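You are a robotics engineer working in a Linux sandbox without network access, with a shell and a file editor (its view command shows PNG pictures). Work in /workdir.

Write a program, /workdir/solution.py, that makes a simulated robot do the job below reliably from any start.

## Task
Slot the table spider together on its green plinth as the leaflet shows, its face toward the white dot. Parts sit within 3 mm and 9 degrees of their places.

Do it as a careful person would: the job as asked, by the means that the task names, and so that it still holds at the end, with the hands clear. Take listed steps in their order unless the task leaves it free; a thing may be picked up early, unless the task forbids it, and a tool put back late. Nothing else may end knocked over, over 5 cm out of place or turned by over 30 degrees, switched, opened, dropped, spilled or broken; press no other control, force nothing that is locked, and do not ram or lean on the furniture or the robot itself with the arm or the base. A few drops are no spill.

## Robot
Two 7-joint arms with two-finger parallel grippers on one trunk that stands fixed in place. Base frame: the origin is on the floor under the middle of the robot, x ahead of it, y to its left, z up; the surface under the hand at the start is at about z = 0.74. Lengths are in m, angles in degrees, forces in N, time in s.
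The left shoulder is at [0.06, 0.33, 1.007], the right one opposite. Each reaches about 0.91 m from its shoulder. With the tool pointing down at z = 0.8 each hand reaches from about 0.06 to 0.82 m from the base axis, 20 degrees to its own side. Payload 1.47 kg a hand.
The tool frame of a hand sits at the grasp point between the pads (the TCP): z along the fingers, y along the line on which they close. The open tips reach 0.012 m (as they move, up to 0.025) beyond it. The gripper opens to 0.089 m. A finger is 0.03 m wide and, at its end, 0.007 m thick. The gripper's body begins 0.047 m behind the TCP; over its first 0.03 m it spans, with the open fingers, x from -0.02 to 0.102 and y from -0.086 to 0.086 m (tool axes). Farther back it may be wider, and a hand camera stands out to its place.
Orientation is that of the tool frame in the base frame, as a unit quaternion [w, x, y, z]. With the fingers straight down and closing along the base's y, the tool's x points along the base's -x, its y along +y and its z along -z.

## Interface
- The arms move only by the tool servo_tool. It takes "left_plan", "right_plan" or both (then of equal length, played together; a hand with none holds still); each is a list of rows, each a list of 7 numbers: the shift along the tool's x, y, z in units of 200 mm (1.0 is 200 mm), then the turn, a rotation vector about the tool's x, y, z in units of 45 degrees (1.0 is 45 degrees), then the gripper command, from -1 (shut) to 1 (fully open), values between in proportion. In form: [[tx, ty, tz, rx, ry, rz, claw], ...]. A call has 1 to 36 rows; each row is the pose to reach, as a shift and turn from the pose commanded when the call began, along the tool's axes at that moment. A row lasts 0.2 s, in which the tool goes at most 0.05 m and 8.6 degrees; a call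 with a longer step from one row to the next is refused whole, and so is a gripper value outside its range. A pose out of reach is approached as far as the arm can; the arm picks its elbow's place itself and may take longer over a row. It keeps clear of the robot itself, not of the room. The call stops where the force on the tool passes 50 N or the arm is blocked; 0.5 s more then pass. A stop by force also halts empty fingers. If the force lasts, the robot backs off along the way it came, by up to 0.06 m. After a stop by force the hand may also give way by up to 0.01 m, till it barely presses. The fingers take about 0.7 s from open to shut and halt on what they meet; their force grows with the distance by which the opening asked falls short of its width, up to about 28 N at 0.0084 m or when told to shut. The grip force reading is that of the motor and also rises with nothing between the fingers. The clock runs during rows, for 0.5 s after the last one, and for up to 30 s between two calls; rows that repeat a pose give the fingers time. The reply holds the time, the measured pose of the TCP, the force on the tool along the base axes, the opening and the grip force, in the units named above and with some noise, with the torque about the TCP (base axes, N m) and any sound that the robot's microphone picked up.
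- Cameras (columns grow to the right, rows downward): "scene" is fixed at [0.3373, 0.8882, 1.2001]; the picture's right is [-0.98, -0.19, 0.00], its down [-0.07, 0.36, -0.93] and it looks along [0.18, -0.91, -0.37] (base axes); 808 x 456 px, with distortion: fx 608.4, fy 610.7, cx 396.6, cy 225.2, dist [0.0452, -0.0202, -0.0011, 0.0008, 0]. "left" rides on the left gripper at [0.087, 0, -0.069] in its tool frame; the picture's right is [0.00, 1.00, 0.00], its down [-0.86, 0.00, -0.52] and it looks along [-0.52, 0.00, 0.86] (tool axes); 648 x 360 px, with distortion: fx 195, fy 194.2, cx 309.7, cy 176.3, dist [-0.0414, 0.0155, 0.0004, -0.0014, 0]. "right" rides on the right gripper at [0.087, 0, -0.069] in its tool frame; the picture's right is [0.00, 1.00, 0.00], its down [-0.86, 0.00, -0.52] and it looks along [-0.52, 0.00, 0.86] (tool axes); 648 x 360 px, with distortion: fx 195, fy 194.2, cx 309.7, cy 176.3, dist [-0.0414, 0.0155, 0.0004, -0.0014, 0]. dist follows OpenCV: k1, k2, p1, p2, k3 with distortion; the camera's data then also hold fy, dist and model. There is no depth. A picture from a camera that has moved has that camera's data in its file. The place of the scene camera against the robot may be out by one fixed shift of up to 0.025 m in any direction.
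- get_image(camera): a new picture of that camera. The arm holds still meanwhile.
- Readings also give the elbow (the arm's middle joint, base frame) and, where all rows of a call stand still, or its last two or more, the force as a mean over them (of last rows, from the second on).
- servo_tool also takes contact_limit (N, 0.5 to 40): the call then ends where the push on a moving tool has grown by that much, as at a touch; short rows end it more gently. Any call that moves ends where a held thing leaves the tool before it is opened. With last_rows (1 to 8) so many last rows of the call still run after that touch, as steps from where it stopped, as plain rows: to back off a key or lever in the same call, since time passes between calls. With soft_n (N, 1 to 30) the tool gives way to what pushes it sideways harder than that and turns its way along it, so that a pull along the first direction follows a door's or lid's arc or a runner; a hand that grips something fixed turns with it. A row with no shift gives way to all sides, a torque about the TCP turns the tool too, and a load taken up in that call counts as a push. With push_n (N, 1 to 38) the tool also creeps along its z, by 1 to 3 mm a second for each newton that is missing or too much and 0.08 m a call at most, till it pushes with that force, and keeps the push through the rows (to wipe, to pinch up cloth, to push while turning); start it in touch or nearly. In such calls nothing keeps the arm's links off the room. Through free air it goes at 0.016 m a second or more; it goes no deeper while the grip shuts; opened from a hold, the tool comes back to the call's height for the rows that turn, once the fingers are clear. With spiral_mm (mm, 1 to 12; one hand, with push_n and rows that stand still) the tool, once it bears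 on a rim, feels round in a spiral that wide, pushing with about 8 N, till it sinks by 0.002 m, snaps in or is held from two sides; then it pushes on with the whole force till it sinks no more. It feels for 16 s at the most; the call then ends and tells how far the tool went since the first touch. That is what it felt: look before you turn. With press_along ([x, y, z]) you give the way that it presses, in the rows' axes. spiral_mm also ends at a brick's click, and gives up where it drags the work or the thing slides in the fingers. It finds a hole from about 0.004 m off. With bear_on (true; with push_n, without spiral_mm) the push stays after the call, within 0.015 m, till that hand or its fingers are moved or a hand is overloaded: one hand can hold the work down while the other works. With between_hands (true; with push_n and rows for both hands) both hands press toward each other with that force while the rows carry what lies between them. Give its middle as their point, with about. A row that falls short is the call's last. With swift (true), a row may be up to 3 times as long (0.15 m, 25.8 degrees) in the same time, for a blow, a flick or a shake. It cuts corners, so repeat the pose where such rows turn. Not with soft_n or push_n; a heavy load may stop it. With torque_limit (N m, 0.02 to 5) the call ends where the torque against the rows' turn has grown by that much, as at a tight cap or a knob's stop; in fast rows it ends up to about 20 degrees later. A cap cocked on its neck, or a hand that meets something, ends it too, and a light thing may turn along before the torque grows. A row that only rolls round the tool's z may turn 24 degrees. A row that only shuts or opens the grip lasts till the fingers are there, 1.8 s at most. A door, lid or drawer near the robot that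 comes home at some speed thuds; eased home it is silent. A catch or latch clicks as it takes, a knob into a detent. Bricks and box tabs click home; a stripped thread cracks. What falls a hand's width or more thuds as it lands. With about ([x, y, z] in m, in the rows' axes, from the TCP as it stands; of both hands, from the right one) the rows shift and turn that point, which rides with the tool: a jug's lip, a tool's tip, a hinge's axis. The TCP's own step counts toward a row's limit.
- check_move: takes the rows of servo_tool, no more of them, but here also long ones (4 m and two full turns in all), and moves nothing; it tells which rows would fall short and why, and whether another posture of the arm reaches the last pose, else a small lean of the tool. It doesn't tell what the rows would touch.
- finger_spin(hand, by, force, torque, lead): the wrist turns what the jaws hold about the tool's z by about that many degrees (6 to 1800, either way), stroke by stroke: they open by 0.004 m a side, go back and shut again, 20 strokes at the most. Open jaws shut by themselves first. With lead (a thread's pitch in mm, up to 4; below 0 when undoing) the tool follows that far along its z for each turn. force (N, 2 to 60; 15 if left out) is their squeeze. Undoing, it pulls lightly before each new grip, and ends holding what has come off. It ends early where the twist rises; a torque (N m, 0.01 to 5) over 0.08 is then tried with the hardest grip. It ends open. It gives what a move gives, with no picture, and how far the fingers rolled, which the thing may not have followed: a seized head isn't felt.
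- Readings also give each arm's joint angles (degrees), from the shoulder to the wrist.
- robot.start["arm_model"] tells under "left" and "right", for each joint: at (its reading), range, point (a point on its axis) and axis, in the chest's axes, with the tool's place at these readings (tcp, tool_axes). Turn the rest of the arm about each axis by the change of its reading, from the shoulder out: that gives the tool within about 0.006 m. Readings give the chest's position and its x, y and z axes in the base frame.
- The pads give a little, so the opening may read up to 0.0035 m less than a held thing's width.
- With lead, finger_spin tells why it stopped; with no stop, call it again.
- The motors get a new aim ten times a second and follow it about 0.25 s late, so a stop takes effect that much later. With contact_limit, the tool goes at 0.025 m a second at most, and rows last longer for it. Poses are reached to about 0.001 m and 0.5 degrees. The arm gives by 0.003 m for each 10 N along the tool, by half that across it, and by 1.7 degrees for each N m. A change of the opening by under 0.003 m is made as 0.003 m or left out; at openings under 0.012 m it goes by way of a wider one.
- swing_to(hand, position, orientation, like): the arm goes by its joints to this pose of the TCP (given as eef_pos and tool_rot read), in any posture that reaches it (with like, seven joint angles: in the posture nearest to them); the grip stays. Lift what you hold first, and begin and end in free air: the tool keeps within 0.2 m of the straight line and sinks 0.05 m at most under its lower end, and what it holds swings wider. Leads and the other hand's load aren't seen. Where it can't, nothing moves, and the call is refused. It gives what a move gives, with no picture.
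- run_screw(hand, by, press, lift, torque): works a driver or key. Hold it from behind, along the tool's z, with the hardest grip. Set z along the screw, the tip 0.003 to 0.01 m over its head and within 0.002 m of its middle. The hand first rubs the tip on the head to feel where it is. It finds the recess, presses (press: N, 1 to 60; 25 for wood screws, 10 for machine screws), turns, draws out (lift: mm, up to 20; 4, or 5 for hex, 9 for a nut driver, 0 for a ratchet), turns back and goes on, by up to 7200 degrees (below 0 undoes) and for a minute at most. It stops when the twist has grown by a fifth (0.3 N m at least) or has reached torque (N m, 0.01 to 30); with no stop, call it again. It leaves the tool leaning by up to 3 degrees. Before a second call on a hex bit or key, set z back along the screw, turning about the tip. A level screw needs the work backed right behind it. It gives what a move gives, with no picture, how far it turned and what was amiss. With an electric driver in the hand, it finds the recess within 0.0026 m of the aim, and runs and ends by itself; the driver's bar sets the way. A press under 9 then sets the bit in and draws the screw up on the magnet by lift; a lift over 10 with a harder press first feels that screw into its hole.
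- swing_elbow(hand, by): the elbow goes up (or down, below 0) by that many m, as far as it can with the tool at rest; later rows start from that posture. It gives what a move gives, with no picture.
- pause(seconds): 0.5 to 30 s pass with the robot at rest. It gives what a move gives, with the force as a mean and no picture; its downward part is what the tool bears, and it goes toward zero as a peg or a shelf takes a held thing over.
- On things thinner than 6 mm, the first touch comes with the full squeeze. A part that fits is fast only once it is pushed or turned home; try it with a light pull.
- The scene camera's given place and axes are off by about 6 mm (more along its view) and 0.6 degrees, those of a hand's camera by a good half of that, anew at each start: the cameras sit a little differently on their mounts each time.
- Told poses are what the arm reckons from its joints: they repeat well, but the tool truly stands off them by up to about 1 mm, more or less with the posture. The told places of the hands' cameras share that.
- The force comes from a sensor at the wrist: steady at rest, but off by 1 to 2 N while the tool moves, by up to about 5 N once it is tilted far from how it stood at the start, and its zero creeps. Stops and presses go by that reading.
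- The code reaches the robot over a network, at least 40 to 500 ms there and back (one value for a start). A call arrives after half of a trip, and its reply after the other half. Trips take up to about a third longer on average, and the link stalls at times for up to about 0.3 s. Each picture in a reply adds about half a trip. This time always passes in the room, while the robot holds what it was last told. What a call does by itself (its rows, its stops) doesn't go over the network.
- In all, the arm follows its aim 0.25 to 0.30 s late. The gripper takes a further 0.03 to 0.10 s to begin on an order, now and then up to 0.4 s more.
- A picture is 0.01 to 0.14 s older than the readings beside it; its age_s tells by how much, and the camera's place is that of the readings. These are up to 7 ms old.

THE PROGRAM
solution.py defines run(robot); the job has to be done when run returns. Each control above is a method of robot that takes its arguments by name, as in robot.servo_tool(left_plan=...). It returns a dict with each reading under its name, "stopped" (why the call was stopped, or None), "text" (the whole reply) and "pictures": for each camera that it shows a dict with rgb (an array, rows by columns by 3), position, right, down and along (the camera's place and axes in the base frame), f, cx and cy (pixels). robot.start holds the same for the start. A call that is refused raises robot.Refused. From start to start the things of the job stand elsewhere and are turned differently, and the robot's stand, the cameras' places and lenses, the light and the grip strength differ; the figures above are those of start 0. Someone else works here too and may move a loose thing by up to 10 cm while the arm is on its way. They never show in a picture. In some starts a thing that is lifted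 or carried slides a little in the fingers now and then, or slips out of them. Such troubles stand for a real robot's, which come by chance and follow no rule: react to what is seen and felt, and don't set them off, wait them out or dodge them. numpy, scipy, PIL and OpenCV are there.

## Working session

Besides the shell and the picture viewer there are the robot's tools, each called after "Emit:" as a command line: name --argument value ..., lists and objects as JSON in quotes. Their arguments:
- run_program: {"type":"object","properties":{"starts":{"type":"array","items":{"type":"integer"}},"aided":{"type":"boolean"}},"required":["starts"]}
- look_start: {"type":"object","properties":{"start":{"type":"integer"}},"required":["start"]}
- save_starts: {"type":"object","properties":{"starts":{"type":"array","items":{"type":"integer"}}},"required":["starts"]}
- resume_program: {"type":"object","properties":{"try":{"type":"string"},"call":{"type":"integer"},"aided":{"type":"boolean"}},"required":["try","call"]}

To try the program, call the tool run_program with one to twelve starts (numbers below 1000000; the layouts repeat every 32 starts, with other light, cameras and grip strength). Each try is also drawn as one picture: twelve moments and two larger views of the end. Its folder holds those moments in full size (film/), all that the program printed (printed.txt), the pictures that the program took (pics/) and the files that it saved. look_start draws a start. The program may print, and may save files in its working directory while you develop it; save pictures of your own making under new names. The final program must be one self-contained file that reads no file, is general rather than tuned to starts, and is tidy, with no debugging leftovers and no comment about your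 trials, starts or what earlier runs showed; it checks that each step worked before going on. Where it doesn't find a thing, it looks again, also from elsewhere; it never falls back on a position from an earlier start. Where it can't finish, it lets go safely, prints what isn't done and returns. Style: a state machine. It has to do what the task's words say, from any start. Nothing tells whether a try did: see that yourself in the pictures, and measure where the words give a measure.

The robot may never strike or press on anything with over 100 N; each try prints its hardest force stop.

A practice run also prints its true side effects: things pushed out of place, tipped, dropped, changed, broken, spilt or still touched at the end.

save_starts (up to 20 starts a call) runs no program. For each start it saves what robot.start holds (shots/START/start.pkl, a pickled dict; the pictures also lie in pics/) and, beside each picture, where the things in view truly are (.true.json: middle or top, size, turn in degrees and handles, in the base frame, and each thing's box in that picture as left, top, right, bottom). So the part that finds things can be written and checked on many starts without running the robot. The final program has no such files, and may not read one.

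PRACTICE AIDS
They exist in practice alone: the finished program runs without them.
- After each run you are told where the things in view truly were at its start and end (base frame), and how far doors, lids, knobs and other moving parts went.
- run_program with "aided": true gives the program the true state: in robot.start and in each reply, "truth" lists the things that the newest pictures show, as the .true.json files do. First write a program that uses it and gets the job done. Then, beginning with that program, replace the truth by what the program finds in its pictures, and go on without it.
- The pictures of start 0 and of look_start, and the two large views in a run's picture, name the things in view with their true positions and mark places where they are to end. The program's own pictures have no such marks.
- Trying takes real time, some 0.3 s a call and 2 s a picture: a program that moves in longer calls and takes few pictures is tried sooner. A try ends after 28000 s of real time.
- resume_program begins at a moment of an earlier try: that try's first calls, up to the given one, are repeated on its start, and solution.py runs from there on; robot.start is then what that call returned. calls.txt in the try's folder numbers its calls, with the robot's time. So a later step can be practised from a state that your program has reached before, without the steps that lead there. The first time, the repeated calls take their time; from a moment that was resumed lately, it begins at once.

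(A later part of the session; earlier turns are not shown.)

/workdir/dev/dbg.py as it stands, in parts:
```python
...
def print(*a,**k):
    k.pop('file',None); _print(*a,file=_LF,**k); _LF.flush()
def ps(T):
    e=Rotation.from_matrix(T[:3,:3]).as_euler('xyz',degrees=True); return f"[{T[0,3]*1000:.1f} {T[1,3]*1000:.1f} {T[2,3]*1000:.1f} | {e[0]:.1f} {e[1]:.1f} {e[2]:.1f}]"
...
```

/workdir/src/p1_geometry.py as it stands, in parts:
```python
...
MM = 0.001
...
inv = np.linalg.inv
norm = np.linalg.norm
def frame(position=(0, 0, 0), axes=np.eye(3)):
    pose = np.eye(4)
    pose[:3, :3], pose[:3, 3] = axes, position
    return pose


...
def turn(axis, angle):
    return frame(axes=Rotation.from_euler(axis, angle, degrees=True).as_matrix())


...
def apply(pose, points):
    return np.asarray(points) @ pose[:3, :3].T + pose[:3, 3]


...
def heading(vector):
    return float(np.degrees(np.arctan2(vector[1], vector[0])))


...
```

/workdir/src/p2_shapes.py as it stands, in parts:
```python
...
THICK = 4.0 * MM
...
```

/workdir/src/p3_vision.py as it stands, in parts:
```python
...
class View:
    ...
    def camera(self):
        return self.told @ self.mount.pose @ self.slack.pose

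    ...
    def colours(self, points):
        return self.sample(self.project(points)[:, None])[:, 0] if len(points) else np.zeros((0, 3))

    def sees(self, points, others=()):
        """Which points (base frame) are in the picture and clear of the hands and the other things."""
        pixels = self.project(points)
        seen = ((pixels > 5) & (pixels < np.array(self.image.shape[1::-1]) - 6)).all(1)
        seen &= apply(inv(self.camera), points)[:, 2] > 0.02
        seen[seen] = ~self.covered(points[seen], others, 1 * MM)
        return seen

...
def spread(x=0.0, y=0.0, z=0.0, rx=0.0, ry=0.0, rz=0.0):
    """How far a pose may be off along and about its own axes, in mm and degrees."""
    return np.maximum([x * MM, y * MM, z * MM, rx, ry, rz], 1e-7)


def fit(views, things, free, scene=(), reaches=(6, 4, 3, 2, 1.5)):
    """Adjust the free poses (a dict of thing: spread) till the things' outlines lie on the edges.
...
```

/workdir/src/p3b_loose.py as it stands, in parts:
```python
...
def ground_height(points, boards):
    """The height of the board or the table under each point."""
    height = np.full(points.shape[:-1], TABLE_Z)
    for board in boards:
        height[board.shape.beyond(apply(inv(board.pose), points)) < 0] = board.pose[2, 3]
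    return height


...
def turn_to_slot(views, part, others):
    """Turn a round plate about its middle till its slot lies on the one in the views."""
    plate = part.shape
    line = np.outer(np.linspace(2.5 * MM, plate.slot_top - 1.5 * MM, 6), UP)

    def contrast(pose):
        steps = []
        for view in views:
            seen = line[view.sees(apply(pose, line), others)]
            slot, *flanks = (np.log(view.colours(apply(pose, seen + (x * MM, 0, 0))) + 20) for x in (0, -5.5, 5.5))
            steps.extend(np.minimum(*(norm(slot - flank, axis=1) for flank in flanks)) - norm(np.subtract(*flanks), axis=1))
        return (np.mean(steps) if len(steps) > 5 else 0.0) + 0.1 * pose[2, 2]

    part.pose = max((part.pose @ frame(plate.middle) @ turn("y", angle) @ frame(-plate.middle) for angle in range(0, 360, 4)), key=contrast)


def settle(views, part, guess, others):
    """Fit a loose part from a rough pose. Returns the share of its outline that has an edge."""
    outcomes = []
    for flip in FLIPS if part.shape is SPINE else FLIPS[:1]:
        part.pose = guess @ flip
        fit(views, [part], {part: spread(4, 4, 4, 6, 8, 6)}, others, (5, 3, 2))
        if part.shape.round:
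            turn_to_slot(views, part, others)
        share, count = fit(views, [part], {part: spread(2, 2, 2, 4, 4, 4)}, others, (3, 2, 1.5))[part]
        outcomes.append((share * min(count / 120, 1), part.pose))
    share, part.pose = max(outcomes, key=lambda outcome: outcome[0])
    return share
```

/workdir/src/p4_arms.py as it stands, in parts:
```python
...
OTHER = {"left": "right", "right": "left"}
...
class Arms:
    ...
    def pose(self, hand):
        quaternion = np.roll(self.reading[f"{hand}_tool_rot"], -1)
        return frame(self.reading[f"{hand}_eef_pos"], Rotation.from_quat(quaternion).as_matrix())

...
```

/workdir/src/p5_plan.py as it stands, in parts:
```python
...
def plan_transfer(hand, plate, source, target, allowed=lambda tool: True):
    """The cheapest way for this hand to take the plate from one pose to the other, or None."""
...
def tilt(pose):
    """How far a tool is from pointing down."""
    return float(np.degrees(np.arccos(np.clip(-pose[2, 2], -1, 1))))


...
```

View /workdir/dev/a.png

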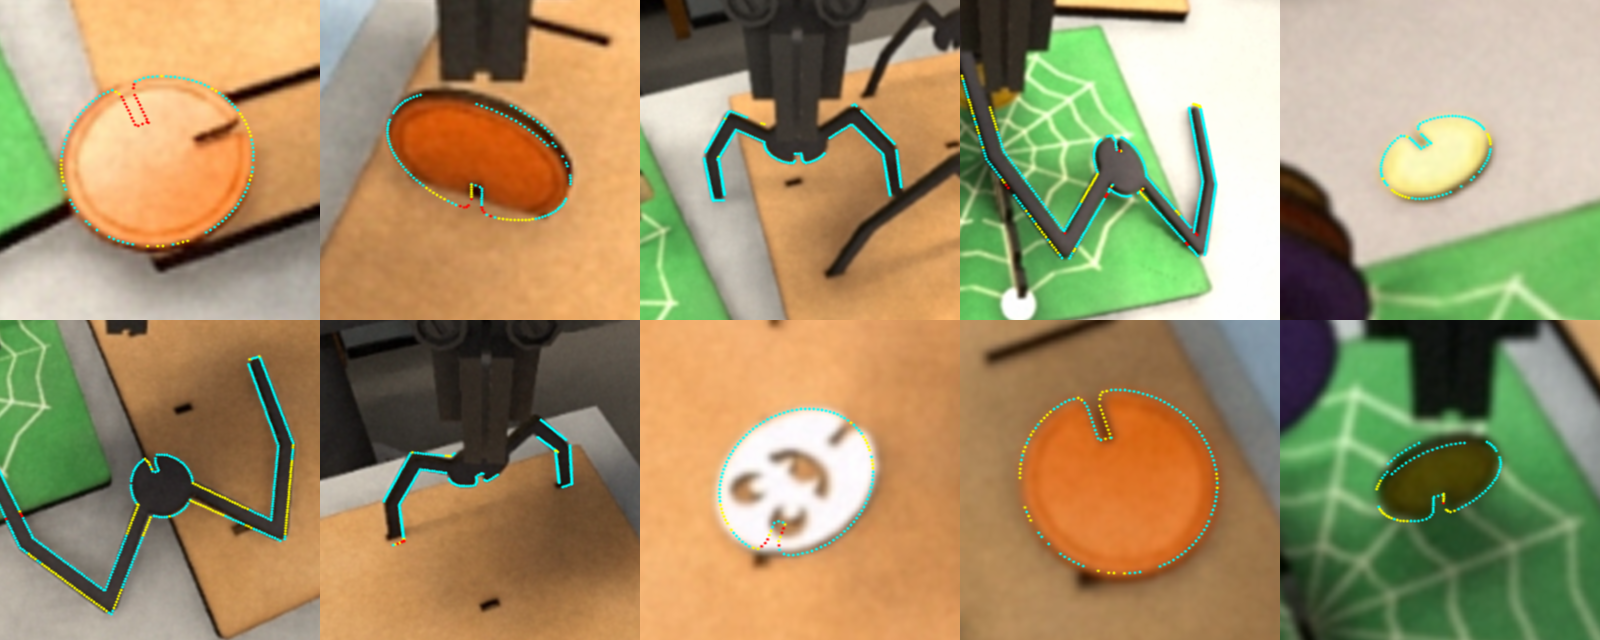

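```bash
cd /workdir; python3 - <<'E'
p='src/p3b_loose.py'; s=open(p).read()
a=s.index("    def contrast(pose):"); b=s.index("    part.pose = max((part.pose")
s=s[:a]+'''    def contrast(pose):
        steps, votes = np.zeros(len(line)), np.ones(len(line))
        for view in views:
            face = line + (0, np.sign(apply(inv(pose), view.camera[:3, 3])[1]) * THICK / 2, 0)
            seen = view.sees(apply(pose, face), others)
            slot, *flanks = (np.log(view.colours(apply(pose, face + (x * MM, 0, 0))) + 20) for x in (0, -5.5, 5.5))
            steps += seen * (np.minimum(*(norm(slot - flank, axis=1) for flank in flanks)) - norm(np.subtract(*flanks), axis=1))
            votes += seen
        return np.mean(steps / votes) + np.min(steps / votes) + 0.2 * pose[2, 2]

'''+s[b:]
s=s.replace('''    share, part.pose = max(outcomes, key=lambda outcome: outcome[0])
    return share
''','''    share, part.pose = max(outcomes, key=lambda outcome: outcome[0])
    rim = apply(part.pose, part.shape.points)
    level = ground_height(rim, [other for other in others if isinstance(other.shape, Board)]).max() + THICK / 2
    if np.abs(rim[:, 2] - level).max() < 3.2 * MM:
        middle = apply(part.pose, part.shape.middle)
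        flat = frame((*middle[:2], level)) @ turn("z", heading(part.pose[:3, 0])) @ turn("x", 90 * np.sign(part.pose[2, 1]))
        part.pose = flat @ frame(-part.shape.middle)
        fit(views, [part], {part: spread(2, 0, 2, 0, 4, 0)}, others, (2, 1.5))
    return share
''')
open(p,'w').write(s)
E
cd dev; cat >> d3.py <<'E'
    if H is None and not direct:
        for p in P: print('    ',p.hand,round(p.width*1000),ps(p.grasp),round(tilt(pose@p.grasp)),plan_transfer(OTHER[p.hand],plate,target,target) is not None)
E
python3 d3.py 1
```

```text
start10 medium disc 0.9 [566.02 -125.47 755.44 | -90.00 0.00 2.26]
start10 medium disc 0.94 [659.99 -305.08 743.30 | 0.03 -0.08 89.55]
start10 short leg pair 0.96 [640.55 250.26 747.11 | -0.03 6.07 -111.79]
start10 long leg pair 0.78 [721.47 91.45 791.17 | -97.33 -28.74 -170.67]
start13 small disc 0.85 [753.12 -144.25 742.00 | 90.00 0.00 -61.09]
start13 long leg pair 0.8 [636.65 -0.98 755.55 | -90.00 0.00 -89.63]
start13 short leg pair 0.97 [518.56 168.55 749.11 | -2.25 4.79 -90.68]
start13 face 0.97 [579.15 -438.00 754.72 | 90.00 0.00 141.78]
start4 medium disc 0.9 [611.58 -320.81 754.98 | -90.00 -0.00 85.38]
start4 small disc 0.86 [600.56 -18.13 751.58 | -0.16 -0.72 88.68]
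start10 medium disc direct [] edge 185 273 (5, 'right', 60, 0, np.float64(0.0)) face 0 0.8 0.6
start10 medium disc direct [('right', np.float64(4.5))] edge 185 0 None face 10 0.0 0.0
start10 short leg pair direct [('left', np.float64(0.1)), ('right', np.float64(9.4))] edge 170 0 None face 17 0.0 0.1
start10 long leg pair direct [] edge 320 7 None face 0 0.1 0.0
     left 8 [89.26 -27.21 30.33 | -24.01 57.70 69.36] 31 True
     left 8 [90.24 -27.20 25.94 | -24.01 57.70 69.36] 31 True
     left 8 [89.71 -27.20 28.31 | 23.91 -57.73 -110.55] 31 True
     left 8 [88.28 -27.21 34.73 | -24.01 57.70 69.36] 31 True
     left 8 [88.73 -27.21 32.70 | 23.91 -57.73 -110.55] 31 True
     left 8 [90.68 -27.20 23.92 | 23.91 -57.73 -110.55] 31 True
     left 7 [71.89 -27.19 76.35 | 56.93 -43.39 -136.53] 19 True
start13 small disc direct [] edge 115 20 (9, 'right', 42, 0, np.float64(9.6)) face 0 0.2 0.2
start13 long leg pair direct [] edge 320 109 (0, 'left', 7, 0, np.float64(9.2)) face 0 0.6 0.1
start13 short leg pair direct [('left', np.float64(0.0)), ('right', np.float64(0.0))] edge 170 0 None face 22 0.0 0.0
start13 face direct [] edge 170 149 (11, 'right', 50, 0, np.float64(0.2)) face 0 0.1 1.9
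start4 medium disc direct [] edge 185 144 (11, 'right', 60, 0, np.float64(0.2)) face 0 0.2 1.5
start4 small disc direct [('left', np.float64(0.3)), ('right', np.float64(1.3))] edge 115 0 None face 6 0.0 0.0
```

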